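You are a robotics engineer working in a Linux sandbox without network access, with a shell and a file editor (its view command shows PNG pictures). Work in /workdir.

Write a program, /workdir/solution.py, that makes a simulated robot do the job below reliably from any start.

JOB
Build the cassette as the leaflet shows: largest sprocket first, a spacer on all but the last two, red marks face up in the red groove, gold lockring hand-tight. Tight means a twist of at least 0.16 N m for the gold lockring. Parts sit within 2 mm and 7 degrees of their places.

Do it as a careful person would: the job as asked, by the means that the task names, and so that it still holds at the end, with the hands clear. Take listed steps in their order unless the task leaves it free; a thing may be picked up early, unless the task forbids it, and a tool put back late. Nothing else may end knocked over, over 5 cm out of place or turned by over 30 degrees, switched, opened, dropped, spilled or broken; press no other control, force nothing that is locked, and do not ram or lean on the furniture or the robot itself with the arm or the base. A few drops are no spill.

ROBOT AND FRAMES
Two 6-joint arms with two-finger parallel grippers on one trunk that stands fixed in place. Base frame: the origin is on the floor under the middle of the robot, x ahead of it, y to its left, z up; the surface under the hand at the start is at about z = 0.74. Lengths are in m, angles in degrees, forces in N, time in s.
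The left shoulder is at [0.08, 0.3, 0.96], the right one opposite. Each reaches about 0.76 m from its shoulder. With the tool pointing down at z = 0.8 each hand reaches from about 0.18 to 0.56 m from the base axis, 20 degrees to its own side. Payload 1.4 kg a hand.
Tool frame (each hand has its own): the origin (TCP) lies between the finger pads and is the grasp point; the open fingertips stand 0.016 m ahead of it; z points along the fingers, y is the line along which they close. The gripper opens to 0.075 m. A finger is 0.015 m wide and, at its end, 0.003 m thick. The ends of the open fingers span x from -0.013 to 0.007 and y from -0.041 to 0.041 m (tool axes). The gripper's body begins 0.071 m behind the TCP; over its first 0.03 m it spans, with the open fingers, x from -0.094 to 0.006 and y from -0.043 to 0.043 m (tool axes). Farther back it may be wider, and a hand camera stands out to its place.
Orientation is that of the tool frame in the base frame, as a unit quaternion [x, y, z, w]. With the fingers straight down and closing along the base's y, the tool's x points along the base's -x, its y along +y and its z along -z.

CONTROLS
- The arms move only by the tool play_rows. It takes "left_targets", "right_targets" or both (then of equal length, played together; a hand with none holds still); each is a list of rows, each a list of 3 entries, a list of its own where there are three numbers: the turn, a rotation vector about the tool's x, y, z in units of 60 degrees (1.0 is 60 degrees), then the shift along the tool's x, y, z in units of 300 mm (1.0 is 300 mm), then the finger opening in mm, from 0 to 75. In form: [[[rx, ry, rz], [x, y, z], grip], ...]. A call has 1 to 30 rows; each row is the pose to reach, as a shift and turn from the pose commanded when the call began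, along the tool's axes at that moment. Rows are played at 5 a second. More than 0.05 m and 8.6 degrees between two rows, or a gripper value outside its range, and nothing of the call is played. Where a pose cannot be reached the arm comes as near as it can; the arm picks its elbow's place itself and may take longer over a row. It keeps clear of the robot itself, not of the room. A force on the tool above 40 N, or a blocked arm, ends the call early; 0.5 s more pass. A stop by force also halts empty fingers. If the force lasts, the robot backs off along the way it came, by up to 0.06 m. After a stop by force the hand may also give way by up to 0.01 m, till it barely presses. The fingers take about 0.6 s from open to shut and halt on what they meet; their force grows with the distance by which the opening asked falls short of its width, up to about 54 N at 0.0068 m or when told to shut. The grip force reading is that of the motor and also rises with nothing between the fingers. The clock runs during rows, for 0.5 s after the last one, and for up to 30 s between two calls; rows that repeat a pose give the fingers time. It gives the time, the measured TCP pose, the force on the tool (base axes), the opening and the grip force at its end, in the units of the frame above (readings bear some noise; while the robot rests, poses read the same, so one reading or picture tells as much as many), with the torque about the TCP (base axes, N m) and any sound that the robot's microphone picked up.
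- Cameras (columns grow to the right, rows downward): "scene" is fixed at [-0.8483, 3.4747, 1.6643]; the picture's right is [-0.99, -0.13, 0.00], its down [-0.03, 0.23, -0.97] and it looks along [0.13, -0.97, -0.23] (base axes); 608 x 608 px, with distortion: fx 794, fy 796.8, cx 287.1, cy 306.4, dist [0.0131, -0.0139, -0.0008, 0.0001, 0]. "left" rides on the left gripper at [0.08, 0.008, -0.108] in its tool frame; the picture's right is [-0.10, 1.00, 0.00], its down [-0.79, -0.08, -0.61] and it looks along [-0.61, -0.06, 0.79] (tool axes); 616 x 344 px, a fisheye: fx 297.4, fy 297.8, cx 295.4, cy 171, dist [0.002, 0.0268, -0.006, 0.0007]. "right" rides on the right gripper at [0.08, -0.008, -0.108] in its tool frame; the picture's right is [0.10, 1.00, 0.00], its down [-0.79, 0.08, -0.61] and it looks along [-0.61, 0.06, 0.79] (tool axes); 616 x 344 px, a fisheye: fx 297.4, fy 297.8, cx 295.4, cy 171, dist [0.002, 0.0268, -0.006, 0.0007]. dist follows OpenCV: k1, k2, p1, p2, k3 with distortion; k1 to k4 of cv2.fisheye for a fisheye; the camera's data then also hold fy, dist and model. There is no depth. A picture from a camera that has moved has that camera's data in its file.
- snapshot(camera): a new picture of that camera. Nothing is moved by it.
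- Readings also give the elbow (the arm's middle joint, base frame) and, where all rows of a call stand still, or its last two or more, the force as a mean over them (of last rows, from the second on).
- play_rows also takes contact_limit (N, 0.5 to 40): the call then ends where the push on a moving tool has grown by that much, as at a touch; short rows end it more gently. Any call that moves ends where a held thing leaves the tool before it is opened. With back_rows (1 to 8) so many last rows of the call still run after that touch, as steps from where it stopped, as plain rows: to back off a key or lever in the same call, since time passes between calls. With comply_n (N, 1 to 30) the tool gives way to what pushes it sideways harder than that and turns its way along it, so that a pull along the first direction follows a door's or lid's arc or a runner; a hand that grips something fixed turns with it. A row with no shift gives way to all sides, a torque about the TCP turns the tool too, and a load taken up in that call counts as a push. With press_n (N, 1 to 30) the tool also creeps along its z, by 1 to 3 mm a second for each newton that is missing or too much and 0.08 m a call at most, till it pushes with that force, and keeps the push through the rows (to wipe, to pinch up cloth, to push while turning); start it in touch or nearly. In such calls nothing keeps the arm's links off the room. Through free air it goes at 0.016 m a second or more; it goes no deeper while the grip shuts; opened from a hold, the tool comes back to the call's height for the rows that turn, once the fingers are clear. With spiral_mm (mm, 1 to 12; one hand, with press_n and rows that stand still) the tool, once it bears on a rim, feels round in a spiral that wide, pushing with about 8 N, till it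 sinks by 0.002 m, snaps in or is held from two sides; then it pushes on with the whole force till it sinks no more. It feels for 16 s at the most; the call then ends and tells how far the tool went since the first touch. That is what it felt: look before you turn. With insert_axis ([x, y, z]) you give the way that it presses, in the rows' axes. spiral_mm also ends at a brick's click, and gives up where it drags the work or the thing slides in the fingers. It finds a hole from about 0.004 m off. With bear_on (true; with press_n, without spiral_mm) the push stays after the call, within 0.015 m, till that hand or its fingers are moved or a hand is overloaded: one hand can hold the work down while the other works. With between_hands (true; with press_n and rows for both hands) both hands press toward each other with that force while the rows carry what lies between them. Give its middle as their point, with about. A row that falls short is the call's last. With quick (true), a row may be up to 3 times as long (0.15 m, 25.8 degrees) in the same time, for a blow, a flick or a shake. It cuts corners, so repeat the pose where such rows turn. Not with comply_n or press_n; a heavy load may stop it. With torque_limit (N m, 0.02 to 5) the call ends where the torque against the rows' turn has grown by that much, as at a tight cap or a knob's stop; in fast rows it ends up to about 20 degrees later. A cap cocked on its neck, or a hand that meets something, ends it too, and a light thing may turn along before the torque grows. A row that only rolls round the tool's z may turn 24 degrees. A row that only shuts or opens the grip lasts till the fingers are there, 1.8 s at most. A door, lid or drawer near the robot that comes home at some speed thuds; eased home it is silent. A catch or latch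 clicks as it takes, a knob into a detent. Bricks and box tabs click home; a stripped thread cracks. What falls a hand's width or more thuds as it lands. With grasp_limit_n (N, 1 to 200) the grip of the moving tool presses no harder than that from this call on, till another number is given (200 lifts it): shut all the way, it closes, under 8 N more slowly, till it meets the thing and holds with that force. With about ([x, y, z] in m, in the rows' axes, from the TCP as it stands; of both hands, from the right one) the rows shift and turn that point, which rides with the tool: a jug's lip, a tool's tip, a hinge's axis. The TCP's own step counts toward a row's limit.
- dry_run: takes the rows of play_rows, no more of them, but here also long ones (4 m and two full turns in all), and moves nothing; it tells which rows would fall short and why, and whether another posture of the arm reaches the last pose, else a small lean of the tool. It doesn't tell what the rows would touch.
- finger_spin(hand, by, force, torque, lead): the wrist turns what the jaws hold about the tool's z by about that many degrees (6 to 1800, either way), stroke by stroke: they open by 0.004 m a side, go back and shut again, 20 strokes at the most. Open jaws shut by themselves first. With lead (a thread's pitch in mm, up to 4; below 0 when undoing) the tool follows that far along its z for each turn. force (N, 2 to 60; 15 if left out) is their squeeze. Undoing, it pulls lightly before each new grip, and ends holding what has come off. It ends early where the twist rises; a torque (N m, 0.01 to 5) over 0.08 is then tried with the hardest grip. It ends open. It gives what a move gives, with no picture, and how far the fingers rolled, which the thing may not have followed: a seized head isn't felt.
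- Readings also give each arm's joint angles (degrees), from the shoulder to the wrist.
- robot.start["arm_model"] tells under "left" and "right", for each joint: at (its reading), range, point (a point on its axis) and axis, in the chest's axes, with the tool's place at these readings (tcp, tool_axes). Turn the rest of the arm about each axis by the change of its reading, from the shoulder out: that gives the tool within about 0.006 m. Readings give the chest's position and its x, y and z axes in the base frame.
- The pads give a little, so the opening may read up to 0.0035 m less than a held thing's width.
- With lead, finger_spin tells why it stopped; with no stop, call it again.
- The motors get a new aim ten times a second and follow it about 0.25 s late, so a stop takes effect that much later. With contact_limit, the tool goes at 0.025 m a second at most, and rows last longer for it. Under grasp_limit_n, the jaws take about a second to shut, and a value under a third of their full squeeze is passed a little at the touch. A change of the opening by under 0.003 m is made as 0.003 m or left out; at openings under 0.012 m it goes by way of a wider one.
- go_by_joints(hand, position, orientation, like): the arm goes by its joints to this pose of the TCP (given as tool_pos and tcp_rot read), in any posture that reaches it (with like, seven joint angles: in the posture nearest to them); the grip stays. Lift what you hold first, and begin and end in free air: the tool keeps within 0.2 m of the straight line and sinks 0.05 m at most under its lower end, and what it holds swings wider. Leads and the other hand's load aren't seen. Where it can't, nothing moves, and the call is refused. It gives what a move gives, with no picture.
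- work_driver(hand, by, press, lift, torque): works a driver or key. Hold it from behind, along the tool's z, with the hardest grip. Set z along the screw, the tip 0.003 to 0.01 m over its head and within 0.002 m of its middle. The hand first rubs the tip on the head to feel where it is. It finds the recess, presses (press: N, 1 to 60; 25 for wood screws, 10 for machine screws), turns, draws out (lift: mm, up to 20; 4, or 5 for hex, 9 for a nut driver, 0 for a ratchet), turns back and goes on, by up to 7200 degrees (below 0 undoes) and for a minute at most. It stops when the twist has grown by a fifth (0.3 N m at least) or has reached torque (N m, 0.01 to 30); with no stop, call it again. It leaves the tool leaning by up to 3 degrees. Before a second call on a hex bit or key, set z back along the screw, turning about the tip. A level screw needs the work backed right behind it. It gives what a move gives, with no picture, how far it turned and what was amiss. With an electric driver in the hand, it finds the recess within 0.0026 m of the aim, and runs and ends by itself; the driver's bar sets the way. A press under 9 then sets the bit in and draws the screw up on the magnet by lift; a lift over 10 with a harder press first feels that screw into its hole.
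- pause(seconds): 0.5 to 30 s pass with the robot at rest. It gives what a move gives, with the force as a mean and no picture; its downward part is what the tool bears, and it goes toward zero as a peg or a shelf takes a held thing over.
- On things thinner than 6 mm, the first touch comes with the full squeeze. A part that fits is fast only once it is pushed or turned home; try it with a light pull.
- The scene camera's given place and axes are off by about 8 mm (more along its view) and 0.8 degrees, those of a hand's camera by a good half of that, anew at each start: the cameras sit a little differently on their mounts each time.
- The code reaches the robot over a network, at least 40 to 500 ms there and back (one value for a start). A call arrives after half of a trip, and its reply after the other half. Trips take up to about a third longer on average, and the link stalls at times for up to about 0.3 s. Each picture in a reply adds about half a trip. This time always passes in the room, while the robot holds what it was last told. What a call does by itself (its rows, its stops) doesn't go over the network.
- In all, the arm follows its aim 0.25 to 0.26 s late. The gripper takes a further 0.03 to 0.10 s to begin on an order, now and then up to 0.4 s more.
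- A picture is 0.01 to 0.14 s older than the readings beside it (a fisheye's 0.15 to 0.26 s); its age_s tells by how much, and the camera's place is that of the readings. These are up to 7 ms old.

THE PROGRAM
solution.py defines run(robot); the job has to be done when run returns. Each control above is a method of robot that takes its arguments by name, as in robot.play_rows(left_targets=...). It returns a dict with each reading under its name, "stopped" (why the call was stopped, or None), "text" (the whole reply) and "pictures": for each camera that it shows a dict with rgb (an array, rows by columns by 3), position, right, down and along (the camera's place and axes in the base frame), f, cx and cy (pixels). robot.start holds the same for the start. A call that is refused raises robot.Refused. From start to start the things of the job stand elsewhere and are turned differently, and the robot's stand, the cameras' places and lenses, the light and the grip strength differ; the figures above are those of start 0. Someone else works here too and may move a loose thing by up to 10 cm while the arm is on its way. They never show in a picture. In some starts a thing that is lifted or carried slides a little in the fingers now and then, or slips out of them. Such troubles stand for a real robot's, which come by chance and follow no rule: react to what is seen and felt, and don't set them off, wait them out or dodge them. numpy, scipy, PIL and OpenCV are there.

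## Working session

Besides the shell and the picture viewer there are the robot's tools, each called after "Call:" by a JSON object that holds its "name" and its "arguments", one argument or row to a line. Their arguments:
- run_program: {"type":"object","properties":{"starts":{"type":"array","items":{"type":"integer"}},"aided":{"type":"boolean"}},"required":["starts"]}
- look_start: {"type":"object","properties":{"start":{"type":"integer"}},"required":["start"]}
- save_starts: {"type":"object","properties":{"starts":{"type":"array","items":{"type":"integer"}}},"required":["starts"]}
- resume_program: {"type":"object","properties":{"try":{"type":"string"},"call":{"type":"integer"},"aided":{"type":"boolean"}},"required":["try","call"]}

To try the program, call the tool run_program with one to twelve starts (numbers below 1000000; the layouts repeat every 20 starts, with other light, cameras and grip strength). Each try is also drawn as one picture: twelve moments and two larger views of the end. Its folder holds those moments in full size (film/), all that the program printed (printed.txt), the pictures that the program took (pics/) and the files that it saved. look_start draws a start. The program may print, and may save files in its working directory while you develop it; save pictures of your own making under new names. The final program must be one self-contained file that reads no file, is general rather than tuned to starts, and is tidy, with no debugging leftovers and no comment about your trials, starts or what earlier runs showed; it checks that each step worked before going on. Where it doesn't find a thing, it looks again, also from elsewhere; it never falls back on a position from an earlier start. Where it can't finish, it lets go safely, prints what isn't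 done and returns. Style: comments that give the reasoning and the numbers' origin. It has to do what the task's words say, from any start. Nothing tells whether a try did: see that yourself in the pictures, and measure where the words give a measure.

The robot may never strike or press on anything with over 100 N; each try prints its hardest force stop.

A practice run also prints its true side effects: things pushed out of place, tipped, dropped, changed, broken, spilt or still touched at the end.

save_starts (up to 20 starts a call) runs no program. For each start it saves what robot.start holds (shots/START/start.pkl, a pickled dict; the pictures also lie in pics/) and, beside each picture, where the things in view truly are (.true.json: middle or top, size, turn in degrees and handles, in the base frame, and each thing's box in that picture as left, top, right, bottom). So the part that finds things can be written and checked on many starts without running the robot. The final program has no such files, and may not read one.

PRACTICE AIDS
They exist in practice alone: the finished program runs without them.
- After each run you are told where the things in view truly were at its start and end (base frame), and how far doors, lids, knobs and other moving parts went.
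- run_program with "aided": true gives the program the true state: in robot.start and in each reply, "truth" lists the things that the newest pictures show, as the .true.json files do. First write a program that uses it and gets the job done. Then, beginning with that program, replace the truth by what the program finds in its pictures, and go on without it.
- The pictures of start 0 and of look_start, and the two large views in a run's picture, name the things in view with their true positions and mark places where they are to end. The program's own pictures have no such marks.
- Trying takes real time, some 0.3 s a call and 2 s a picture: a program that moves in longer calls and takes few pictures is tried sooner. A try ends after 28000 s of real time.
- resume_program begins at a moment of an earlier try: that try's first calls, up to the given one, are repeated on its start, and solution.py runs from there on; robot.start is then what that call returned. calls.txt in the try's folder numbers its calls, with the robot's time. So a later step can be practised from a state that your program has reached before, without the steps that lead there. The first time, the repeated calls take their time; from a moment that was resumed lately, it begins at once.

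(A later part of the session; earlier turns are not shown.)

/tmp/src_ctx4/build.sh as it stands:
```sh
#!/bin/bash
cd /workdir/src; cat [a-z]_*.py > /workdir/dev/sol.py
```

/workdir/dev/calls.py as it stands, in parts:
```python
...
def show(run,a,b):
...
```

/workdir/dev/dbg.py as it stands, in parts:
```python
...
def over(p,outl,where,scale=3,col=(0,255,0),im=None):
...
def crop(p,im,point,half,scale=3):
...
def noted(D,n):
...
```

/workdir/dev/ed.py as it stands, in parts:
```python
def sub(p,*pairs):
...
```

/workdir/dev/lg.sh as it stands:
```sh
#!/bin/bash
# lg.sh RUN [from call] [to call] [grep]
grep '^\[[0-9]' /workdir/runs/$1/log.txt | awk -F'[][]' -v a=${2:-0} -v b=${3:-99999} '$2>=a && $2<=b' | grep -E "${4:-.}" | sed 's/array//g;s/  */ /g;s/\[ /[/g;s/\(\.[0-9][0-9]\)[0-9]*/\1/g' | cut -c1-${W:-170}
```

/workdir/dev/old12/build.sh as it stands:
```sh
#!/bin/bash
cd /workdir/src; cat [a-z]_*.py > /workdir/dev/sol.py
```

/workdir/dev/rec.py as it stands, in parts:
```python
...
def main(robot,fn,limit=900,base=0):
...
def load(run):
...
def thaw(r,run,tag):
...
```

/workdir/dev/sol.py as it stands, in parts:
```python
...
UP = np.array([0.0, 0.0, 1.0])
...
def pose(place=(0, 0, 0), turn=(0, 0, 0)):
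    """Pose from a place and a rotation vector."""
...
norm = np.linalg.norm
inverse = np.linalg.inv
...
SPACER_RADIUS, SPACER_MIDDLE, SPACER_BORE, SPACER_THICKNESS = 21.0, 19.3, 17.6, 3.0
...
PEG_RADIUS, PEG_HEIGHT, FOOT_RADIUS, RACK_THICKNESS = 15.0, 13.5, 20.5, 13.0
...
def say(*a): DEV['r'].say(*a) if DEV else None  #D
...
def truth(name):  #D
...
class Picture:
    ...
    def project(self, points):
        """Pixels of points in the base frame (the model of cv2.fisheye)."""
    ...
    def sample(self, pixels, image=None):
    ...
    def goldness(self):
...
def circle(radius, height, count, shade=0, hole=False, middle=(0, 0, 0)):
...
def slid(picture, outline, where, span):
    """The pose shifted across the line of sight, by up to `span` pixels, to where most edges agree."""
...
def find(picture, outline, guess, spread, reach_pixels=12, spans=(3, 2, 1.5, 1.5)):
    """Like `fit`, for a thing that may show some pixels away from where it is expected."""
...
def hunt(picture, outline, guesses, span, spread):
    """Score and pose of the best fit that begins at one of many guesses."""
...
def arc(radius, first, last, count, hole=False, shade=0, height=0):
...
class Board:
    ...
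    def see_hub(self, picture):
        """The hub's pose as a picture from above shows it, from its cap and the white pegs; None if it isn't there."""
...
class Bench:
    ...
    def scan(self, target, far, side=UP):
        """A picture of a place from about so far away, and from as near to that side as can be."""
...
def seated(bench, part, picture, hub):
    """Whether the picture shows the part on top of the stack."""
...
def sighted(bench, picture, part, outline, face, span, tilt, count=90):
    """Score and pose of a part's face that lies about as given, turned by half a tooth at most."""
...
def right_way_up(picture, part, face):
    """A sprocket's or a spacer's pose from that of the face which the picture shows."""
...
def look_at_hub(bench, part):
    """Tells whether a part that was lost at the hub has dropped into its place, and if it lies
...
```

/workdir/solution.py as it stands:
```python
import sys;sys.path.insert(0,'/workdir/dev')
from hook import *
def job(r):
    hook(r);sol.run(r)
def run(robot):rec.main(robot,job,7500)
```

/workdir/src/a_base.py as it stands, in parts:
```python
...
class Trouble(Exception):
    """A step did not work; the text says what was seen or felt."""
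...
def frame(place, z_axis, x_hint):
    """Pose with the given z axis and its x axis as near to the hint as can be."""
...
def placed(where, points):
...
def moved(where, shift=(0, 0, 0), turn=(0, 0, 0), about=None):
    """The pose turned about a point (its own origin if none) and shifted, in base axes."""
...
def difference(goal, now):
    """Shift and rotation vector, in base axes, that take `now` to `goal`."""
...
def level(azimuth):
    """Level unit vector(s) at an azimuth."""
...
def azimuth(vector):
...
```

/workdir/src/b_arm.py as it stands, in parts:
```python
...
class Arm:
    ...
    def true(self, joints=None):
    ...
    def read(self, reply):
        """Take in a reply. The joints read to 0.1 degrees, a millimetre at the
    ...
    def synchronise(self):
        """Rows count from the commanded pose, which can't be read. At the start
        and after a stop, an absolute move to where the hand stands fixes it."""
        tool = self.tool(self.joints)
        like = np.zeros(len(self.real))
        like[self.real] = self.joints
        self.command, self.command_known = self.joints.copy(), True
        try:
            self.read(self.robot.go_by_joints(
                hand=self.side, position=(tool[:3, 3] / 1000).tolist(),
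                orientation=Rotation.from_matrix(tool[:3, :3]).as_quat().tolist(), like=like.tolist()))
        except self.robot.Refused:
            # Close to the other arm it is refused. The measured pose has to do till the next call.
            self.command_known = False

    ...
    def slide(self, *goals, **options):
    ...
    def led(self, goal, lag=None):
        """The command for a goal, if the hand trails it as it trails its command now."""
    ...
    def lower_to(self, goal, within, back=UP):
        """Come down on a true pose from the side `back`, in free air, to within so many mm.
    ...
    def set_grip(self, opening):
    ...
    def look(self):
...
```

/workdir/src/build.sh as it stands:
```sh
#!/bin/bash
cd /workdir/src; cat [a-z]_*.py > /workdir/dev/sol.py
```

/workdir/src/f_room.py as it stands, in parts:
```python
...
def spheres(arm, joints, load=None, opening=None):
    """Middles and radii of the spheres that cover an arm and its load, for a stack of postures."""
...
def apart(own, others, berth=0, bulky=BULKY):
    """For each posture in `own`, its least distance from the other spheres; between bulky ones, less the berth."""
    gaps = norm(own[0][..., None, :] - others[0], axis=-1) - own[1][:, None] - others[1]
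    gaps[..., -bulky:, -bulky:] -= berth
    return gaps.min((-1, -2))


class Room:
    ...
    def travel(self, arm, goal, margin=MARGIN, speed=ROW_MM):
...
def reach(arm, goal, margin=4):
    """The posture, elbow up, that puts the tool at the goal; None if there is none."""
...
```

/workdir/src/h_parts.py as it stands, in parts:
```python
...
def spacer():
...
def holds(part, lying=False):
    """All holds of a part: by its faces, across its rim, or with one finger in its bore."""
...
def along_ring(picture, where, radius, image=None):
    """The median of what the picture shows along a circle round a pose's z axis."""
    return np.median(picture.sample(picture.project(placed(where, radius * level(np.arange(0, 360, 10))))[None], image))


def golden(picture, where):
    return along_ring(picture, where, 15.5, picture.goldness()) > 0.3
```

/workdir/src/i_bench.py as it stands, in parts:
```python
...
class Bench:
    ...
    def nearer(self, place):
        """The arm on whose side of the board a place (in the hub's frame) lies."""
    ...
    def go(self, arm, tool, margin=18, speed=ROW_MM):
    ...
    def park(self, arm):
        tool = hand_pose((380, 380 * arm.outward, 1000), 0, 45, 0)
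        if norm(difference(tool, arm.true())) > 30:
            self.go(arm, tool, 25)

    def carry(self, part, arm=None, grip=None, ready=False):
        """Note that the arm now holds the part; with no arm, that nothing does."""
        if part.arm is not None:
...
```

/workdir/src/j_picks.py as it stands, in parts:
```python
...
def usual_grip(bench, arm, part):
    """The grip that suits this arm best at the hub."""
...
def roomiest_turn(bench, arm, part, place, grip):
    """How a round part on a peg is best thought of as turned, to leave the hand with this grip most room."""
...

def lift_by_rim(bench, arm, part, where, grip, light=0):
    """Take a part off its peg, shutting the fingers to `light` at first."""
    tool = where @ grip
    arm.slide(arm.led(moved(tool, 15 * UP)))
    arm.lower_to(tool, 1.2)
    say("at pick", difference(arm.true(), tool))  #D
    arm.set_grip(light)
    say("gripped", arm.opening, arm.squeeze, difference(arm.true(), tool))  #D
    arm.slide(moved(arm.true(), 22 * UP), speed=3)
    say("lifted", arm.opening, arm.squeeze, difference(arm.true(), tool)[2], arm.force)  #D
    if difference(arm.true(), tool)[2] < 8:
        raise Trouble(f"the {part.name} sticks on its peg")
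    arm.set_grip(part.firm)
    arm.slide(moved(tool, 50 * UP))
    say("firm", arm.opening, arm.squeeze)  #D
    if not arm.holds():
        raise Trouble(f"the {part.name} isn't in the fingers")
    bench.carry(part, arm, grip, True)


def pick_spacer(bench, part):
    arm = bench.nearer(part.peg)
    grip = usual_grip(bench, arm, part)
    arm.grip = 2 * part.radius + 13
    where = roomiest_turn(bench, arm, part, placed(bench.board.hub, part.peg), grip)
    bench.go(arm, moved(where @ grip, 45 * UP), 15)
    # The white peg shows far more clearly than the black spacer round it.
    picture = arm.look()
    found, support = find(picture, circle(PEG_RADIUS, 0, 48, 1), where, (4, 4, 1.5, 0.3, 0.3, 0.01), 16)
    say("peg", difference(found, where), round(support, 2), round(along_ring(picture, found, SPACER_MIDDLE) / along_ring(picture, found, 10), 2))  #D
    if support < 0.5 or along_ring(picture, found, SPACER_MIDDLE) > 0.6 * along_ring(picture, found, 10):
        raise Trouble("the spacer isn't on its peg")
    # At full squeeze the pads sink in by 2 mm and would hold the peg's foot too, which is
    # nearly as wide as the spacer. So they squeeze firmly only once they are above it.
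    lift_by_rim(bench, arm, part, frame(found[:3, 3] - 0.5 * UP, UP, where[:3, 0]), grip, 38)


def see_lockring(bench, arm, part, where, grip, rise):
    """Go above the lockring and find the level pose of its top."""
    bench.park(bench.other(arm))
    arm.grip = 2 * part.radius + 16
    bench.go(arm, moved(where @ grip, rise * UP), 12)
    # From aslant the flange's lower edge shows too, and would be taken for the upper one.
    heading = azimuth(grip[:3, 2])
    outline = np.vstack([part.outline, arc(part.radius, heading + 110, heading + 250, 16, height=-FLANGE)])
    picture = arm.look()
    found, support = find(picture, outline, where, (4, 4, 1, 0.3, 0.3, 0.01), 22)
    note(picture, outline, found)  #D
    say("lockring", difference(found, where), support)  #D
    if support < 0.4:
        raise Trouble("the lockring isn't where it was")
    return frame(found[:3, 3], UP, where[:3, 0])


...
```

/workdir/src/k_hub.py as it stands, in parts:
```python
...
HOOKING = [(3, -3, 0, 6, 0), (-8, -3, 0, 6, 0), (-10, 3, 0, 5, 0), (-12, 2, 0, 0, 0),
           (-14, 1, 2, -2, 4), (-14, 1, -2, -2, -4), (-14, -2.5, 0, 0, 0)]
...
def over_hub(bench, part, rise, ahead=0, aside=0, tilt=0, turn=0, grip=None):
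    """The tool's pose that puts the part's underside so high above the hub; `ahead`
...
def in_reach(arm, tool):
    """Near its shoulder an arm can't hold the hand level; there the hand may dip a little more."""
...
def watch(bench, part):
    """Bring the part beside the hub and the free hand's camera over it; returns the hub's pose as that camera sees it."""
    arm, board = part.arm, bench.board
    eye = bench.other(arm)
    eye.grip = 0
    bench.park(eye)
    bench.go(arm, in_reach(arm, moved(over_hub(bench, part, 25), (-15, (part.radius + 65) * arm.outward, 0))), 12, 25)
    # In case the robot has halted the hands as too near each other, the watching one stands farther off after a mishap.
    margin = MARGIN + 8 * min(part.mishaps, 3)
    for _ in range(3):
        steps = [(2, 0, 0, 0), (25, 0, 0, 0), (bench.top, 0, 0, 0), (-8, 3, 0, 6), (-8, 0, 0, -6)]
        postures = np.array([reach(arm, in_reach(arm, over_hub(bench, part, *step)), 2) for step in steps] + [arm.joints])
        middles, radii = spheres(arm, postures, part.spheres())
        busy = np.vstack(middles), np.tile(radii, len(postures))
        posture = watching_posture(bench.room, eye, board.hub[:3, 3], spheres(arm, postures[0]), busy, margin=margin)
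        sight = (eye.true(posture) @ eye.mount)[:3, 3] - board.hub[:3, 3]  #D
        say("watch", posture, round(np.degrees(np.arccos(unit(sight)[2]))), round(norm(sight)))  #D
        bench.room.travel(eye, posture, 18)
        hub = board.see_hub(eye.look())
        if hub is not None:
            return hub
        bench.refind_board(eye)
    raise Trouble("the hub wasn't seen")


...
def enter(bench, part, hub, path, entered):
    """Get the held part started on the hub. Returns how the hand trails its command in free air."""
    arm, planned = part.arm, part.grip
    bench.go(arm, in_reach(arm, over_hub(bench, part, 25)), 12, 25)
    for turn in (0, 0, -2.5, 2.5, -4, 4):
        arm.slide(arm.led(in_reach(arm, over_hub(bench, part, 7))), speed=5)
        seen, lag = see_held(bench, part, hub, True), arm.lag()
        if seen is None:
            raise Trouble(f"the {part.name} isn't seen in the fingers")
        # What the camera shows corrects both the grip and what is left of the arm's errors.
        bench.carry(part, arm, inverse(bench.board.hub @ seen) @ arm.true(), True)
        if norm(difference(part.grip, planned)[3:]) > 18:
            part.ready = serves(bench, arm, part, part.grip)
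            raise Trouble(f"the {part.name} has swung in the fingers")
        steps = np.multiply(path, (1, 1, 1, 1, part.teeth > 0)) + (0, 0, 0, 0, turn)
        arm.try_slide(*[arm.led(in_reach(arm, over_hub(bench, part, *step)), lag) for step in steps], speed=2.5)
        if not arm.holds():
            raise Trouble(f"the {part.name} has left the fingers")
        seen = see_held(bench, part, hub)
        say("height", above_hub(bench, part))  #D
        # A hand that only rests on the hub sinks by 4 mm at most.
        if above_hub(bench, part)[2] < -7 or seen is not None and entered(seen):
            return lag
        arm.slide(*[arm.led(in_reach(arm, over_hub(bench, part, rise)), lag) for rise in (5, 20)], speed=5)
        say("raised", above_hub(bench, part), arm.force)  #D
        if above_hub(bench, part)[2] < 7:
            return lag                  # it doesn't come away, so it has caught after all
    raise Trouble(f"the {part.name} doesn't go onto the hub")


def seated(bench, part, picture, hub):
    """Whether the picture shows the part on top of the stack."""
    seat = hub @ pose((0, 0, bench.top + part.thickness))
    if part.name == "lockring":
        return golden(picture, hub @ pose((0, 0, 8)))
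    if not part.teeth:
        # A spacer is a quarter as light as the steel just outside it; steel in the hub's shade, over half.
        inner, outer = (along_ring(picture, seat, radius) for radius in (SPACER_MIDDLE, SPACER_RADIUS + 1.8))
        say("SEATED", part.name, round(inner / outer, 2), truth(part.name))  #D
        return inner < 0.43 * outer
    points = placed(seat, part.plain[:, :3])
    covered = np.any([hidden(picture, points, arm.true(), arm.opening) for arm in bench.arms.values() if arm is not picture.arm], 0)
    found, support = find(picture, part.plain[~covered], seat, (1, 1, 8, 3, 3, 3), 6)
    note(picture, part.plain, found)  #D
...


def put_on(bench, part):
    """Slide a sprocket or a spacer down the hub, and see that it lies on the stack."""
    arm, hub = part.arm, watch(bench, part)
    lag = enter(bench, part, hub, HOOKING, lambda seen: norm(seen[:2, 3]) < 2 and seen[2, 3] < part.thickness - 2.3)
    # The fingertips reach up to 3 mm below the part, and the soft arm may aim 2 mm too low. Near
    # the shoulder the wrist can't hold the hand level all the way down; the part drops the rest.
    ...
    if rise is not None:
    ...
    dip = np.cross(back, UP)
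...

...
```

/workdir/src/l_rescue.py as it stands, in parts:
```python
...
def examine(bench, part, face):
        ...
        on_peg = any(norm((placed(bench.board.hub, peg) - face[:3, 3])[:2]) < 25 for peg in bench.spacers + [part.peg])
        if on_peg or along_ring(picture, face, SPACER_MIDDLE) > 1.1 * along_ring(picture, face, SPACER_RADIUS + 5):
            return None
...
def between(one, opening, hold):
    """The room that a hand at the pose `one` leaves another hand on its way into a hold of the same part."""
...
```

```bash
cd /workdir; rm -rf dev/old13; cp -r src dev/old13; (timeout 280 python dev/fake2.py D | tail -1; grep " watch " /tmp/log.txt | awk '{printf "%s/%s ", $(NF-1), $NF}'; echo)
PYTHONPATH=/workdir/dev python - <<'E'
from ed import *
sub('src/f_room.py',('''    """For each posture in `own`, its least distance from the other spheres; between bulky ones, less the berth."""
    gaps = norm(own[0][..., None, :] - others[0], axis=-1) - own[1][:, None] - others[1]
    gaps[..., -bulky:, -bulky:] -= berth
    return gaps.min((-1, -2))''','''    """For each posture in `own`, its least distance from all those in `others`; between bulky spheres, less the berth."""
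    middles = others[0].reshape(-1, 1, len(others[1]), 3)
    gaps = norm(own[0][..., None, :, None, :] - middles, axis=-1) - own[1][:, None] - others[1]
    gaps[..., -bulky:, -bulky:] -= berth
    return gaps.min((-1, -2, -3))'''))
sub('src/k_hub.py',('''        middles, radii = spheres(arm, postures, part.spheres())
        busy = np.vstack(middles), np.tile(radii, len(postures))
''','''        busy = spheres(arm, postures, part.spheres())
'''),
('''    bench.go(arm, in_reach(arm, over_hub(bench, part, 25)), 12, 25)
    for turn in''','''    bench.room.travel(arm, reach(arm, in_reach(arm, over_hub(bench, part, 25)), 2), 12, 25)
    for turn in'''),
('''            return lag                  # it doesn't come away, so it has caught after all
''','''            return lag                  # it doesn't come away, so it has caught after all
    bench.carry(part, arm, planned, True)
'''),
('''        # A spacer is a quarter as light as the steel just outside it; steel in the hub's shade, over half.
        inner, outer = (along_ring(picture, seat, radius) for radius in (SPACER_MIDDLE, SPACER_RADIUS + 1.8))
        say("SEATED", part.name, round(inner / outer, 2), truth(part.name))  #D
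        return inner < 0.43 * outer
''','''        # All round its seat a spacer is under half as light as the steel just outside it. Steel in the
        # hub's shade, which also shows along a quarter of the seat under a cocked spacer, is over 0.7.
        darkest = np.min([along_ring(picture, seat, SPACER_MIDDLE + offset) for offset in (-1, 0, 1)], 0)
        ratio = np.percentile(darkest, 85) / np.median(along_ring(picture, seat, SPACER_RADIUS + 1.8))
        say("SEATED", part.name, round(ratio, 2), truth(part.name))  #D
        return ratio < 0.62
'''),
('''    arm, hub = part.arm, watch(bench, part)
    lag = enter(bench, part, hub, HOOKING, lambda seen: norm(seen[:2, 3]) < 2 and seen[2, 3] < part.thickness - 2.3)
''','''    def entered(seen):
        # On a high stack the hand can't sink far enough to tell, so the picture has to.
        return bench.top > -11 and norm(seen[:2, 3]) < 2 and seen[2, 3] < part.thickness - 2.3

    arm, hub = part.arm, watch(bench, part)
    lag = enter(bench, part, hub, HOOKING, entered)
'''))
sub('src/i_bench.py',('''            self.go(arm, tool, 25)

''','''            self.go(arm, tool, 25)
            arm.synchronise()

'''))
sub('src/b_arm.py',('''        """Rows count from the commanded pose, which can't be read. At the start
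        and after a stop, an absolute move to where the hand stands fixes it."""''','''        """Rows count from the commanded pose, which can't be read, and which the robot changes at
        a stop or near a limit. An absolute move to where the hand stands makes it known again."""'''))
sub('src/h_parts.py',('''    """The median of what the picture shows along a circle round a pose's z axis."""
    return np.median(picture.sample(picture.project(placed(where, radius * level(np.arange(0, 360, 10))))[None], image))''',
'''    """The lightness, or the values of another image, along a circle round a pose's z axis."""
    values = picture.sample(picture.project(placed(where, radius * level(np.arange(0, 360, 10))))[None], image)
    return values.reshape(36, -1).mean(1)


def shade(picture, where, radius):
    return np.median(along_ring(picture, where, radius))'''),
('return along_ring(picture, where, 15.5, picture.goldness()) > 0.3','return np.median(along_ring(picture, where, 15.5, picture.goldness())) > 0.3'))
sub('src/l_rescue.py',('along_ring(picture, face, SPACER_MIDDLE) > 1.1 * along_ring(picture, face, SPACER_RADIUS + 5)','shade(picture, face, SPACER_MIDDLE) > 1.1 * shade(picture, face, SPACER_RADIUS + 5)'))
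between('src/j_picks.py','def lift_by_rim','def see_lockring','''def lift_by_rim(bench, arm, part, where, grip, light=0):
    """Take a part off its peg, shutting the fingers to `light` at first."""
    wide = arm.grip
    for higher in (0, 1.2, 2.4, 3.6):
        tool = moved(where @ grip, higher * UP)
        arm.slide(arm.led(moved(tool, 15 * UP)))
        arm.lower_to(tool, 1.2)
        say("at pick", difference(arm.true(), tool))  #D
        arm.set_grip(light)
        say("gripped", arm.opening, arm.squeeze, difference(arm.true(), tool))  #D
        arm.slide(moved(arm.true(), 22 * UP), speed=3)
        say("lifted", arm.opening, arm.squeeze, difference(arm.true(), tool)[2], arm.force)  #D
        if difference(arm.true(), tool)[2] > 8:
            break
        # The hand hasn't come up, so the pads reach down so far that they hold the peg's foot too.
        arm.slide(tool)
        arm.set_grip(wide)
    else:
        raise Trouble(f"the {part.name} sticks on its peg")
    arm.set_grip(part.firm)
    arm.slide(moved(tool, 50 * UP))
    say("firm", arm.opening, arm.squeeze)  #D
    if not arm.holds():
        raise Trouble(f"the {part.name} isn't in the fingers")
    bench.carry(part, arm, grip, True)


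def pick_spacer(bench, part):
    arm = bench.nearer(part.peg)
    grip = usual_grip(bench, arm, part)
    arm.grip = 2 * part.radius + 13
    where = roomiest_turn(bench, arm, part, placed(bench.board.hub, part.peg), grip)
    bench.go(arm, moved(where @ grip, 45 * UP), 15)
    # In one light the top of the white peg shows best, in another the edges of the black spacer round it.
    picture, far = arm.look(), azimuth(grip[:3, 2])
    edges = np.vstack([arc(PEG_RADIUS, far - 60, far + 60, 16, shade=1, height=0.5),
                       arc(SPACER_BORE, far + 130, far + 230, 12, shade=1),
                       arc(SPACER_RADIUS, far - 95, far + 95, 28, shade=-1),
                       arc(SPACER_RADIUS, far + 100, far + 260, 24, shade=-1, height=-part.thickness)])
    found, support = max((find(picture, outline, where, (4, 4, 1.5, 0.3, 0.3, 0.01), 16)
                          for outline in (circle(PEG_RADIUS, 0, 48, 1), edges)), key=lambda result: result[1])
    say("peg", difference(found, where), round(support, 2), round(shade(picture, found, SPACER_MIDDLE) / shade(picture, found, 10), 2))  #D
    if support < 0.5 or shade(picture, found, SPACER_MIDDLE) > 0.6 * shade(picture, found, 10):
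        raise Trouble("the spacer isn't on its peg")
    # At full squeeze the pads sink in by 2 mm and would hold the peg's foot too, which is
    # nearly as wide as the spacer. So they squeeze firmly only once they are above it.
    lift_by_rim(bench, arm, part, frame(found[:3, 3] - 0.3 * UP, UP, where[:3, 0]), grip, 38)


''')
E
cat dev/ed.py; grep -n "along_ring\|[^_a-z]shade(" src/*.py | grep -v "^src/h_parts"; grep -n "shade" src/*.py | grep -v "shade=\|shades\|shade(" | head
```

```text
calls 553 real 27 cpu 26
1/174 20/147 2/172 13/180 0/150 20/158 1/146 11/182 0/147 20/153 1/148 13/174 0/145 22/153 21/168 
def sub(p,*pairs):
    p='/workdir/src/'+p;s=open(p).read()
    for a,b in pairs:
        assert s.count(a)==1,(p,a[:60],s.count(a));s=s.replace(a,b)
    open(p,'w').write(s)
def between(p,a,b,new):
    p='/workdir/src/'+p;s=open(p).read();i=s.index(a);j=s.index(b,i) if b else len(s)
    open(p,'w').write(s[:i]+new+s[j:])
src/j_picks.py:107:    say("peg", difference(found, where), round(support, 2), round(along_ring(picture, found, SPACER_MIDDLE) / along_ring(picture, found, 10), 2))  #D
src/j_picks.py:108:    if support < 0.5 or along_ring(picture, found, SPACER_MIDDLE) > 0.6 * along_ring(picture, found, 10):
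src/k_hub.py:134:        inner, outer = (along_ring(picture, seat, radius) for radius in (SPACER_MIDDLE, SPACER_RADIUS + 1.8))
src/l_rescue.py:75:        if on_peg or along_ring(picture, face, SPACER_MIDDLE) > 1.1 * along_ring(picture, face, SPACER_RADIUS + 5):
src/d_fit.py:7:# material (3), and shade: 1 where the material is the lighter side of the edge,
src/d_fit.py:10:def edge(points, tangents, outward, shade):
src/d_fit.py:12:    return np.c_[points, unit(tangents) + 0 * points, unit(outward) + 0 * points, np.full(len(points), shade)]
src/d_fit.py:17:    return edge(start + shares * np.subtract(end, start), np.subtract(end, start), outward, shade)
src/d_fit.py:23:    return edge(middle + radius * spokes + height * UP, level(angles + 90), -spokes if hole else spokes, shade)
src/e_shapes.py:23:    return edge(radius * spokes + height * UP, level(angles + 90), -spokes if hole else spokes, shade)
src/k_hub.py:133:        # A spacer is a quarter as light as the steel just outside it; steel in the hub's shade, over half.Traceback (most recent call last):
  File "<stdin>", line 2, in <module>
  File "/workdir/dev/ed.py", line 2, in sub
    p='/workdir/src/'+p;s=open(p).read()
                          ~~~~^^^
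FileNotFoundError: [Errno 2] No such file or directory: '/workdir/src/src/f_room.py'
```

```bash
cd /workdir; PYTHONPATH=/workdir/dev python - <<'E'
from ed import *
sub('f_room.py',('''    """For each posture in `own`, its least distance from the other spheres; between bulky ones, less the berth."""
    gaps = norm(own[0][..., None, :] - others[0], axis=-1) - own[1][:, None] - others[1]
    gaps[..., -bulky:, -bulky:] -= berth
    return gaps.min((-1, -2))''','''    """For each posture in `own`, its least distance from all those in `others`; between bulky spheres, less the berth."""
    middles = others[0].reshape(-1, 1, len(others[1]), 3)
    gaps = norm(own[0][..., None, :, None, :] - middles, axis=-1) - own[1][:, None] - others[1]
    gaps[..., -bulky:, -bulky:] -= berth
    return gaps.min((-1, -2, -3))'''))
sub('k_hub.py',('''        middles, radii = spheres(arm, postures, part.spheres())
        busy = np.vstack(middles), np.tile(radii, len(postures))
''','''        busy = spheres(arm, postures, part.spheres())
'''),
('''    bench.go(arm, in_reach(arm, over_hub(bench, part, 25)), 12, 25)
    for turn in''','''    bench.room.travel(arm, reach(arm, in_reach(arm, over_hub(bench, part, 25)), 2), 12, 25)
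    for turn in'''),
('''            return lag                  # it doesn't come away, so it has caught after all
''','''            return lag                  # it doesn't come away, so it has caught after all
    bench.carry(part, arm, planned, True)
'''),
('''        # A spacer is a quarter as light as the steel just outside it; steel in the hub's shade, over half.
        inner, outer = (along_ring(picture, seat, radius) for radius in (SPACER_MIDDLE, SPACER_RADIUS + 1.8))
        say("SEATED", part.name, round(inner / outer, 2), truth(part.name))  #D
        return inner < 0.43 * outer
''','''        # All round its seat a spacer is at most half as light as the steel just outside it. Steel in the
        # hub's shade, which also shows along a quarter of the seat under a cocked spacer, is over 0.7.
        darkest = np.min([along_ring(picture, seat, SPACER_MIDDLE + offset) for offset in (-1, 0, 1)], 0)
        ratio = np.percentile(darkest, 85) / lightness(picture, seat, SPACER_RADIUS + 1.8)
        say("SEATED", part.name, round(ratio, 2), truth(part.name))  #D
        return ratio < 0.62
'''),
('''    arm, hub = part.arm, watch(bench, part)
    lag = enter(bench, part, hub, HOOKING, lambda seen: norm(seen[:2, 3]) < 2 and seen[2, 3] < part.thickness - 2.3)
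''','''    def entered(seen):
        # On a high stack the hand can't sink far enough to tell, so the picture has to.
        return bench.top > -11 and norm(seen[:2, 3]) < 2 and seen[2, 3] < part.thickness - 2.3

    arm, hub = part.arm, watch(bench, part)
    lag = enter(bench, part, hub, HOOKING, entered)
'''))
sub('i_bench.py',('''            self.go(arm, tool, 25)

''','''            self.go(arm, tool, 25)
            arm.synchronise()

'''))
sub('b_arm.py',('''        """Rows count from the commanded pose, which can't be read. At the start
        and after a stop, an absolute move to where the hand stands fixes it."""''','''        """Rows count from the commanded pose, which can't be read, and which the robot changes at
        a stop or near a limit. An absolute move to where the hand stands makes it known again."""'''))
sub('h_parts.py',('''    """The median of what the picture shows along a circle round a pose's z axis."""
    return np.median(picture.sample(picture.project(placed(where, radius * level(np.arange(0, 360, 10))))[None], image))''',
'''    """The lightness, or the values of another image, along a circle round a pose's z axis."""
    values = picture.sample(picture.project(placed(where, radius * level(np.arange(0, 360, 10))))[None], image)
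    return values.reshape(36, -1).mean(1)


def lightness(picture, where, radius):
    return np.median(along_ring(picture, where, radius))'''),
('return along_ring(picture, where, 15.5, picture.goldness()) > 0.3','return np.median(along_ring(picture, where, 15.5, picture.goldness())) > 0.3'))
sub('l_rescue.py',('along_ring(picture, face, SPACER_MIDDLE) > 1.1 * along_ring(picture, face, SPACER_RADIUS + 5)','lightness(picture, face, SPACER_MIDDLE) > 1.1 * lightness(picture, face, SPACER_RADIUS + 5)'))
between('j_picks.py','def lift_by_rim','def see_lockring','''def lift_by_rim(bench, arm, part, where, grip, light=0):
    """Take a part off its peg, shutting the fingers to `light` at first."""
    wide = arm.grip
    for higher in (0, 1.2, 2.4, 3.6):
        tool = moved(where @ grip, higher * UP)
        arm.slide(arm.led(moved(tool, 15 * UP)))
        arm.lower_to(tool, 1.2)
        say("at pick", difference(arm.true(), tool))  #D
        arm.set_grip(light)
        say("gripped", arm.opening, arm.squeeze, difference(arm.true(), tool))  #D
        arm.slide(moved(arm.true(), 22 * UP), speed=3)
        say("lifted", arm.opening, arm.squeeze, difference(arm.true(), tool)[2], arm.force)  #D
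        if difference(arm.true(), tool)[2] > 8:
            break
        # The hand hasn't come up, so the pads reach down so far that they hold the peg's foot too.
        arm.slide(tool)
        arm.set_grip(wide)
    else:
        raise Trouble(f"the {part.name} sticks on its peg")
    arm.set_grip(part.firm)
    arm.slide(moved(tool, 50 * UP))
    say("firm", arm.opening, arm.squeeze)  #D
    if not arm.holds():
        raise Trouble(f"the {part.name} isn't in the fingers")
    bench.carry(part, arm, grip, True)


def pick_spacer(bench, part):
    arm = bench.nearer(part.peg)
    grip = usual_grip(bench, arm, part)
    arm.grip = 2 * part.radius + 13
    where = roomiest_turn(bench, arm, part, placed(bench.board.hub, part.peg), grip)
    bench.go(arm, moved(where @ grip, 45 * UP), 15)
    # In one light the top of the white peg shows best, in another the edges of the black spacer round it.
    picture, far = arm.look(), azimuth(grip[:3, 2])
    edges = np.vstack([arc(PEG_RADIUS, far - 60, far + 60, 16, shade=1, height=0.5),
                       arc(SPACER_BORE, far + 130, far + 230, 12, shade=1),
                       arc(SPACER_RADIUS, far - 95, far + 95, 28, shade=-1),
                       arc(SPACER_RADIUS, far + 100, far + 260, 24, shade=-1, height=-part.thickness)])
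    found, support = max((find(picture, outline, where, (4, 4, 1.5, 0.3, 0.3, 0.01), 16)
                          for outline in (circle(PEG_RADIUS, 0, 48, 1), edges)), key=lambda result: result[1])
    say("peg", difference(found, where), round(support, 2), round(lightness(picture, found, SPACER_MIDDLE) / lightness(picture, found, 10), 2))  #D
    if support < 0.5 or lightness(picture, found, SPACER_MIDDLE) > 0.6 * lightness(picture, found, 10):
        raise Trouble("the spacer isn't on its peg")
    # At full squeeze the pads sink in by 2 mm and would hold the peg's foot too, which is
    # nearly as wide as the spacer. So they squeeze firmly only once they are above it.
    lift_by_rim(bench, arm, part, frame(found[:3, 3] - 0.3 * UP, UP, where[:3, 0]), grip, 38)


''')
E
src/build.sh; sed -i 's/^sol.along_ring=.*/sol.along_ring=lambda p,w,r,image=None:np.full(36,200. if r<12 or r>20.5 else 20.)/' dev/fake2.py
for L in D B; do timeout 280 python dev/fake2.py $L | tail -2; grep " watch " /tmp/log.txt | awk '{printf "%s/%s ", $(NF-1), $NF}'; echo; done
```

```text
The cassette is built and its lockring is tight.
calls 572 real 26 cpu 26
1/174 24/152 3/147 12/191 2/159 23/159 1/160 12/190 2/153 23/167 1/160 11/191 1/164 24/156 16/204 
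The cassette is built and its lockring is tight.
calls 572 real 25 cpu 25
3/169 23/154 1/164 13/192 3/152 24/164 0/154 13/187 1/153 24/157 1/156 12/192 1/144 25/162 14/206 
```

```bash
cd /workdir; sed -n '/^def matched/,/^def smooth_rings/p' src/d_fit.py; for s in 91 98 99; do grep "SEATED spacer [01]\.[09]\|SEATED spacer 0.17" runs/032_start$s/log.txt | cut -c1-110; done; W=140 dev/lg.sh 032_start91 420 470 | grep -v route | head -24
```

```text
def matched(picture, outline, where, span):
    """Score (0 to 1) and pose of the best shift across the line of sight, by up to `span` pixels.
    Unlike `slid` it copes with teeth that are more than a few pixels off."""
    pixels, normals = outline_in(picture, outline, where)
    seen = picture.inside(pixels, -span)
    if seen.sum() < 0.3 * len(outline):
        return 0.0, where
    spots = pixels[seen].round().astype(int)
    corner, size = spots.min(0), np.ptp(spots, axis=0) + 1
    angles = 2 * np.arctan2(normals[seen, 1], normals[seen, 0])
    pattern = np.zeros((size[1], size[0], 2), np.float32)
    np.add.at(pattern, tuple((spots - corner).T[::-1]), np.c_[np.cos(angles), np.sin(angles)] / len(outline))
    window = cv2.warpAffine(picture.edge_directions()[..., 1:], np.c_[np.eye(2), span - corner], tuple((size + 2 * span).tolist()))
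    _, score, _, place = cv2.minMaxLoc(cv2.matchTemplate(window, pattern, cv2.TM_CCORR))
    return score, onto_pixel(picture, where, outline[:, :3].mean(0), shift=np.subtract(place, span))


def hunt(picture, outline, guesses, span, spread):
    """Score and pose of the best fit that begins at one of many guesses."""
    starts = sorted((matched(picture, outline, guess, span) for guess in guesses), key=lambda start: -start[0])
    poses = [fit([(picture, outline)], start, spread)[0] for _, start in starts[:4]]
    return max((matched(picture, outline, where, 0) for where in poses), key=lambda result: result[0])


def smooth_rings(picture, outline, floor, low, high):
[423] SEATED spacer 0.93 [('cassette spa', [-1.0, -6.0, -2.0], -126.0, 18)]
[426] SEATED spacer 1.0 [('cassette spa', [-1.0, -6.0, -2.0], -126.0, 18)]
[564] SEATED spacer 0.9 [('cassette spa', [14.0, -9.0, -6.0], -91.0, 34)]
[615] SEATED spacer 0.94 [('cassette spa', [14.0, -9.0, -6.0], -91.0, 34)]
[621] SEATED spacer 0.96 [('cassette spa', [14.0, -9.0, -6.0], -91.0, 34)]
[673] SEATED spacer 0.94 [('cassette spa', [14.0, -9.0, -6.0], -91.0, 34)]
[725] SEATED spacer 0.95 [('cassette spa', [14.0, -9.0, -6.0], -91.0, 34)]
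[776] SEATED spacer 0.93 [('cassette spa', [14.0, -9.0, -6.0], -91.0, 34)]
[801] SEATED spacer 1.01 [('cassette spa', [0.0, -11.0, -6.0], -51.0, 40)]
[310] SEATED spacer 1.08 [('cassette spa', [0.0, -13.0, -6.0], -67.0, 39)]
[313] SEATED spacer 0.9 [('cassette spa', [0.0, -13.0, -6.0], -67.0, 39)]
[326] SEATED spacer 0.17 [('cassette spa', [1.0, -3.0, -6.0], -53.0, 35)]
[423] SEATED spacer 0.93 [('cassette spa', [-1.0, -6.0, -2.0], -126.0, 18)]
[423] TROUBLE the spacer isn't seen on the stack None
[424] STATE t424
[424] scan [506.02 -31.32 915.65] 0 160
[426] see_hub [2.56 0.17 -2.47 -0.33 -0.53 -0.27] 0.79 1.0 -0.9
[426] SEATED spacer 1.0 [('cassette spa', [-1.0, -6.0, -2.0], -126.0, 18)]
[426] on top 0.88 [1.06 -6.58 -2.09 17.25 -3.78 0.05]
[427] pick_up 269 49 13 right True True 1.0 42 True [0.66 -0.13 -0.74] 45
[429] approach 0.8 [-0.75 -0.14 3.11 -0.7 -3.43 -1.2 ]
[435] taken 41.5 42.0 48.7 [-0.75 -5.34 -3.79 -1.38 0.26 -0.13]
[437] watch [18.22 51.26 49.28 45.1 59.83 107.42] 14 188
[439] see_hub [2.62 1.61 -0.68 -0.33 -0.68 0.04] 0.32 0.91 3.8
[442] held [-3.08 -0.86 13.31 -1.04 0.98 0.35] 0.71 kin [-3.77 -1.84 2.13 -1.21 1.07 -0.02] [-0.1 -0.4 1.3]
[444] held [0.84 0.46 -4.45 -0.12 0.14 -0.68] 0.77 kin [0.03 0.29 1.16 -0.3 1.05 -0.01] [-1. -0.8 3.3]
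[444] height [0.85 0.19 -5.61]
[445] down -5.2 aim -8.2 -8.2 [-2.3 -1. 0.9] [0. -0.06 -0.02]
[449] SEATED spacer 0.31 [('cassette spa', [0.0, 0.0, -8.0], -68.0, 0)]
[449] STATE done12
[451] mark [2.19 2.28 0. ]
[454] at pick [0.29 0.3 -0.83 0.11 0.01 -0.28] 0.0
[455] gripped 0.9 59.2 [0.04 0.17 -1.43 0.05 -0.07 -0.29]
[456] lifted 0.9 [0. 0.3 0. ] 20.96
[461] watch [15.74 42.2 67.51 33.96 66.09 93.85] 1 151
[463] see_hub [2.95 0.52 -0.58 0.52 -0.16 -0.03] 0.88 1.0 -2.6
```

```bash
cd /workdir; cat > dev/cock.py <<'E'
import sys,pickle,time;sys.path[:0]=['/workdir/dev']
import sol,dbg;from sol import *
out=pickle.load(open('/tmp/seat.pkl','rb'));ims=[];part=spacer();rnd=np.random.default_rng(0)
for run,n,top,p,seat,txt in out:
    if (run[-2:],n) in (('99',313),('99',326),('91',426),('98',564),('98',673),('98',801),('94',352)):
        hub=seat@pose((0,0,-top-3));t=time.time()
        guesses=[hub@pose(out_*level(a)+(part.thickness-0.25*tilt)*UP,tilt*level(a+90)) for a in range(0,360,15) for tilt in range(0,46,5) for out_ in (10,)]
        sc,f=hunt(p,part.plain,guesses,35,(5,5,3,5,5,.01))
        L=inverse(hub)@f
        print(run,n,round(sc,2),placed(L,(0,0,-1.5)).round(1),'tilt',round(np.degrees(np.arccos(L[2,2]))),'low side',round(azimuth(L[:3,2])),'centre dir',round(azimuth(L[:3,3])),round(time.time()-t,1))
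        ims.append(dbg.crop(p,dbg.over(p,part.plain,f,2),seat[:3,3],75,2))
dbg.show(ims,4)
E
timeout 200 python dev/cock.py
```

```text
032_start91 426 0.88 [-1.4 -6.4 -0.9] tilt 19 low side -99 centre dir -102 0.8
032_start94 352 0.63 [ 1.4  1.9 -8.7] tilt 36 low side 142 centre dir 74 0.8
032_start98 564 0.72 [13.7 -9.2 -5.7] tilt 34 low side -32 centre dir -34 0.8
032_start98 673 0.71 [13.2 -8.7 -4. ] tilt 31 low side -32 centre dir -33 0.8
032_start98 801 0.79 [ -0.4 -10.4  -6.5] tilt 44 low side -88 centre dir -92 0.8
032_start99 313 0.74 [ -0.2 -13.4  -5.3] tilt 38 low side -91 centre dir -91 1.1
032_start99 326 0.77 [-0.1  0.1 -2.9] tilt 15 low side -77 centre dir -92 0.8
```

View /workdir/view/a.png

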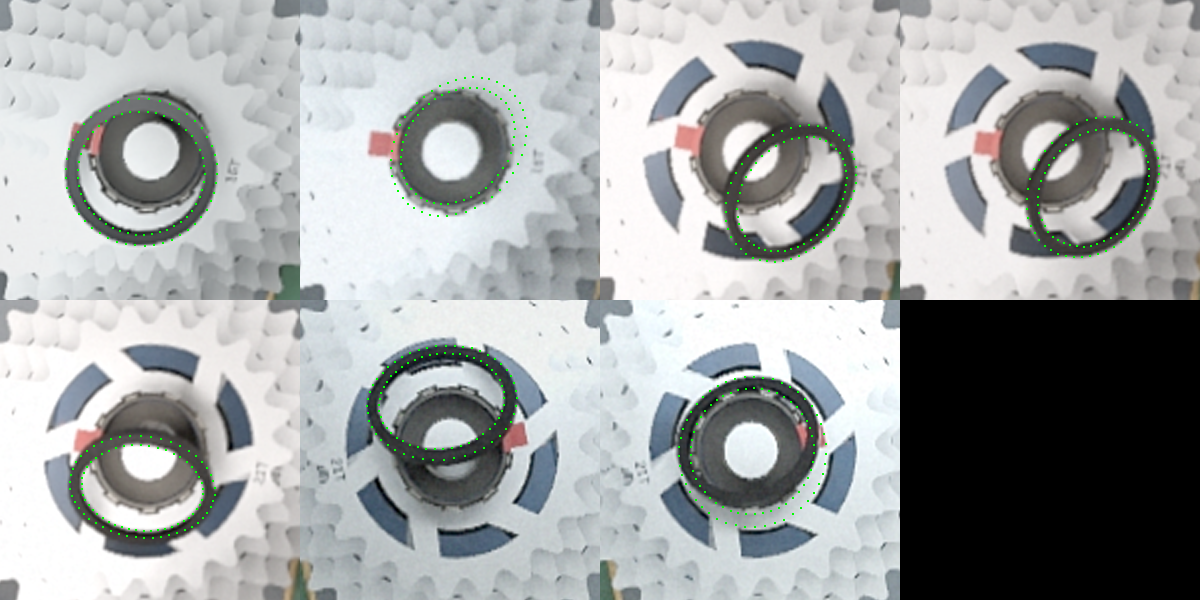

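```bash
cd /workdir; PYTHONPATH=/workdir/dev python - <<'E'
from ed import *
between('l_rescue.py','def look_at_hub','def leeway','''def look_at_hub(bench, part):
    """Tells whether a part that was lost at the hub has dropped into its place, and if it lies
    across the top of the hub instead, its pose."""
    picture = bench.scan(bench.board.hub[:3, 3], 165)
    hub = bench.board.see_hub(picture)
    if hub is not None and seated(bench, part, picture, hub):
        return True, None
    return False, across_hub(bench, picture, part, bench.board.hub if hub is None else hub)


def across_hub(bench, picture, part, hub):
    """The pose of a part that is caught on the top of the hub; None if the picture shows none."""
    # It hangs down, by up to 45 degrees, on the side to which it has slid.
    guesses = [hub @ pose((part.thickness - tilt / 4) * UP + tilt / 4 * level(side), tilt * level(side + 90))
               for side in range(0, 360, 45) for tilt in (8, 22, 36)]
    results = [sighted(bench, picture, part, part.plain, guess, 35, 5, 25) for guess in guesses]
    for score, face in sorted(results, key=lambda result: -result[0]):
        local = inverse(hub) @ face
        # The dark top of the hub is nearly as wide as a spacer, but no ring of that size is dark all round.
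        dark = part.name != "spacer" or (np.percentile(along_ring(picture, face, SPACER_MIDDLE), 85)
                                         < 0.65 * lightness(picture, hub, SPACER_RADIUS + 3))
        if score > 0.5 and local[2, 3] > -9 and local[:2, 2] @ local[:2, 3] > -1 and dark:
            say("on top", round(score, 2), difference(face, hub))  #D
            return right_way_up(picture, part, face)
    say("not on top", round(max(result[0] for result in results), 2))  #D
    return None


''')
E
src/build.sh; cat > dev/cock.py <<'E'
import sys,pickle,time;sys.path[:0]=['/workdir/dev']
import sol,dbg,rec;from sol import *
class R:pass
sol.say=lambda *a:print('   ',*a) if a[0] in('on top','not on top','mark at') else None
for run,tag,ns in (('032_start98','t155',(157,163)),('032_start98','done7',(564,673,801)),('032_start99','t311',(313,326)),('032_start91','t424',(426,)),('032_start94','done11',(352,))):
    D=rec.load(run);b,part=rec.thaw(R(),run,tag);part=part or spacer()
    for n in ns:
        p=dbg.noted(D,n);hub=b.board.see_hub(p);t=time.time();print(run,n,part.name)
        w=across_hub(b,p,part,hub)
        if w is not None:
            L=inverse(hub)@w;print('   ',placed(L,(0,0,-part.thickness/2)).round(1),'tilt',round(np.degrees(np.arccos(L[2,2]))),'low',round(azimuth(L[:3,2])),'yaw',round(azimuth(L[:3,0])),round(np.percentile(along_ring(p,w,SPACER_MIDDLE),85)/lightness(p,hub,24),2),round(time.time()-t,1))
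E
timeout 300 python dev/cock.py
```

```text
032_start98 157 28-tooth sprocket
    on top 0.73 [ -0.73  -1.33  -0.19  13.83 -15.45  -2.77]
    mark at 18.6 0.0
    [-0.5 -1.1 -1. ] tilt 21 low -142 yaw -5 1.53 4.1
032_start98 163 28-tooth sprocket
    on top 0.68 [ -0.65  -1.47  -0.08  14.1  -15.07  -2.46]
    mark at 18.6 -0.3
    [-0.5 -1.2 -0.9] tilt 21 low -140 yaw -5 1.61 4.1
032_start98 564 spacer
    on top 0.72 [14.76 -9.11 -4.47 17.78 28.88  2.45]
    [13.7 -9.2 -5.6] tilt 34 low -33 yaw 7 0.33 2.5
032_start98 673 spacer
    on top 0.7 [14.23 -8.63 -2.76 16.25 26.84  1.62]
    [13.2 -8.7 -4.1] tilt 31 low -32 yaw 6 0.32 2.5
032_start98 801 spacer
    on top 0.79 [  0.08 -11.5   -5.4   44.06   3.2    0.65]
    [ -0.4 -10.4  -6.5] tilt 44 low -88 yaw 1 0.58 2.5
032_start99 313 spacer
    on top 0.73 [  0.03 -14.29  -4.18  37.98  -0.13  -0.1 ]
    [ -0.2 -13.4  -5.2] tilt 38 low -91 yaw 0 0.4 2.5
032_start99 326 spacer
    on top 0.74 [ 0.62 -3.3  -5.77 29.    7.3  -4.52]
    [ 0.4 -2.6 -7.1] tilt 30 low -79 yaw -3 0.27 2.3
032_start91 426 spacer
    on top 0.88 [-1.48 -6.26 -0.75 12.38 -3.9   1.19]
    [-1.4 -5.9 -2.2] tilt 13 low -107 yaw 1 0.4 2.5
032_start94 352 spacer
    not on top 0.68
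```

```bash
cd /workdir; cat > dev/mk.py <<'E'
"""Packs rec + sol + hook into one self-contained solution.py that keeps the development logs."""
import subprocess;subprocess.run('/workdir/src/build.sh')
src={n:open(f'/workdir/dev/{n}.py').read() for n in('rec','sol','hook')}
src['hook']=src['hook'].replace("import sys;sys.path.insert(0,'/workdir/dev')","import sys")
open('/workdir/solution.py','w').write('import sys,types\nSOURCES='+repr(src)+'''
for name,text in SOURCES.items():
    if name not in sys.modules:
        sys.modules[name]=module=types.ModuleType(name);exec(compile(text,name+'.py','exec'),module.__dict__)
rec,sol,hook=(sys.modules[n] for n in SOURCES)
def job(r):
    hook.hook(r);sol.run(r)
def run(robot):rec.main(robot,job,10000)
''')
E
python dev/mk.py; (timeout 280 python dev/fake2.py A | tail -2) & (cd /tmp; timeout 100 python -c "
import runpy;g=runpy.run_path('/workdir/solution.py');print(g['sol'].Bench.__module__, g['run'])"; cd /workdir; timeout 250 python dev/fake5.py D 1 8 | tail -9); wait
```

```text
sol <function run at 0x7ff007a43ec0>
The cassette is built and its lockring is tight.
calls 633 real 29 cpu 28
21 down 25 [  19. -115.] ['r 4s', 'l 6s', 'r 8s', 'ok 60 180', 'down']
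21 up 45 [ -12. -148.] ['r 4s', 'l 6s', 'ok 0 180']
14 down 45 [  27. -195.] ['r 3s', 'l 4s', 'ok -15 15']
14 up 0 [-18. 180.] ['l 4s', 'r 6s', 'ok 60 180']
21 up 45 [-112. -141.] ['l 2s', 'r 3s', 'ok 0 0', 'down']
28 up 15 [61. 85.] ['l 4s', 'r 6s', 'ok -0 0']
24 down 45 [   0. -112.] ['TROUBLE the 24-tooth sprocket lies where no hand can take it']
16 down 25 [  50. -199.] ['r 4s', 'l 5s', 'ok -0 0']
```

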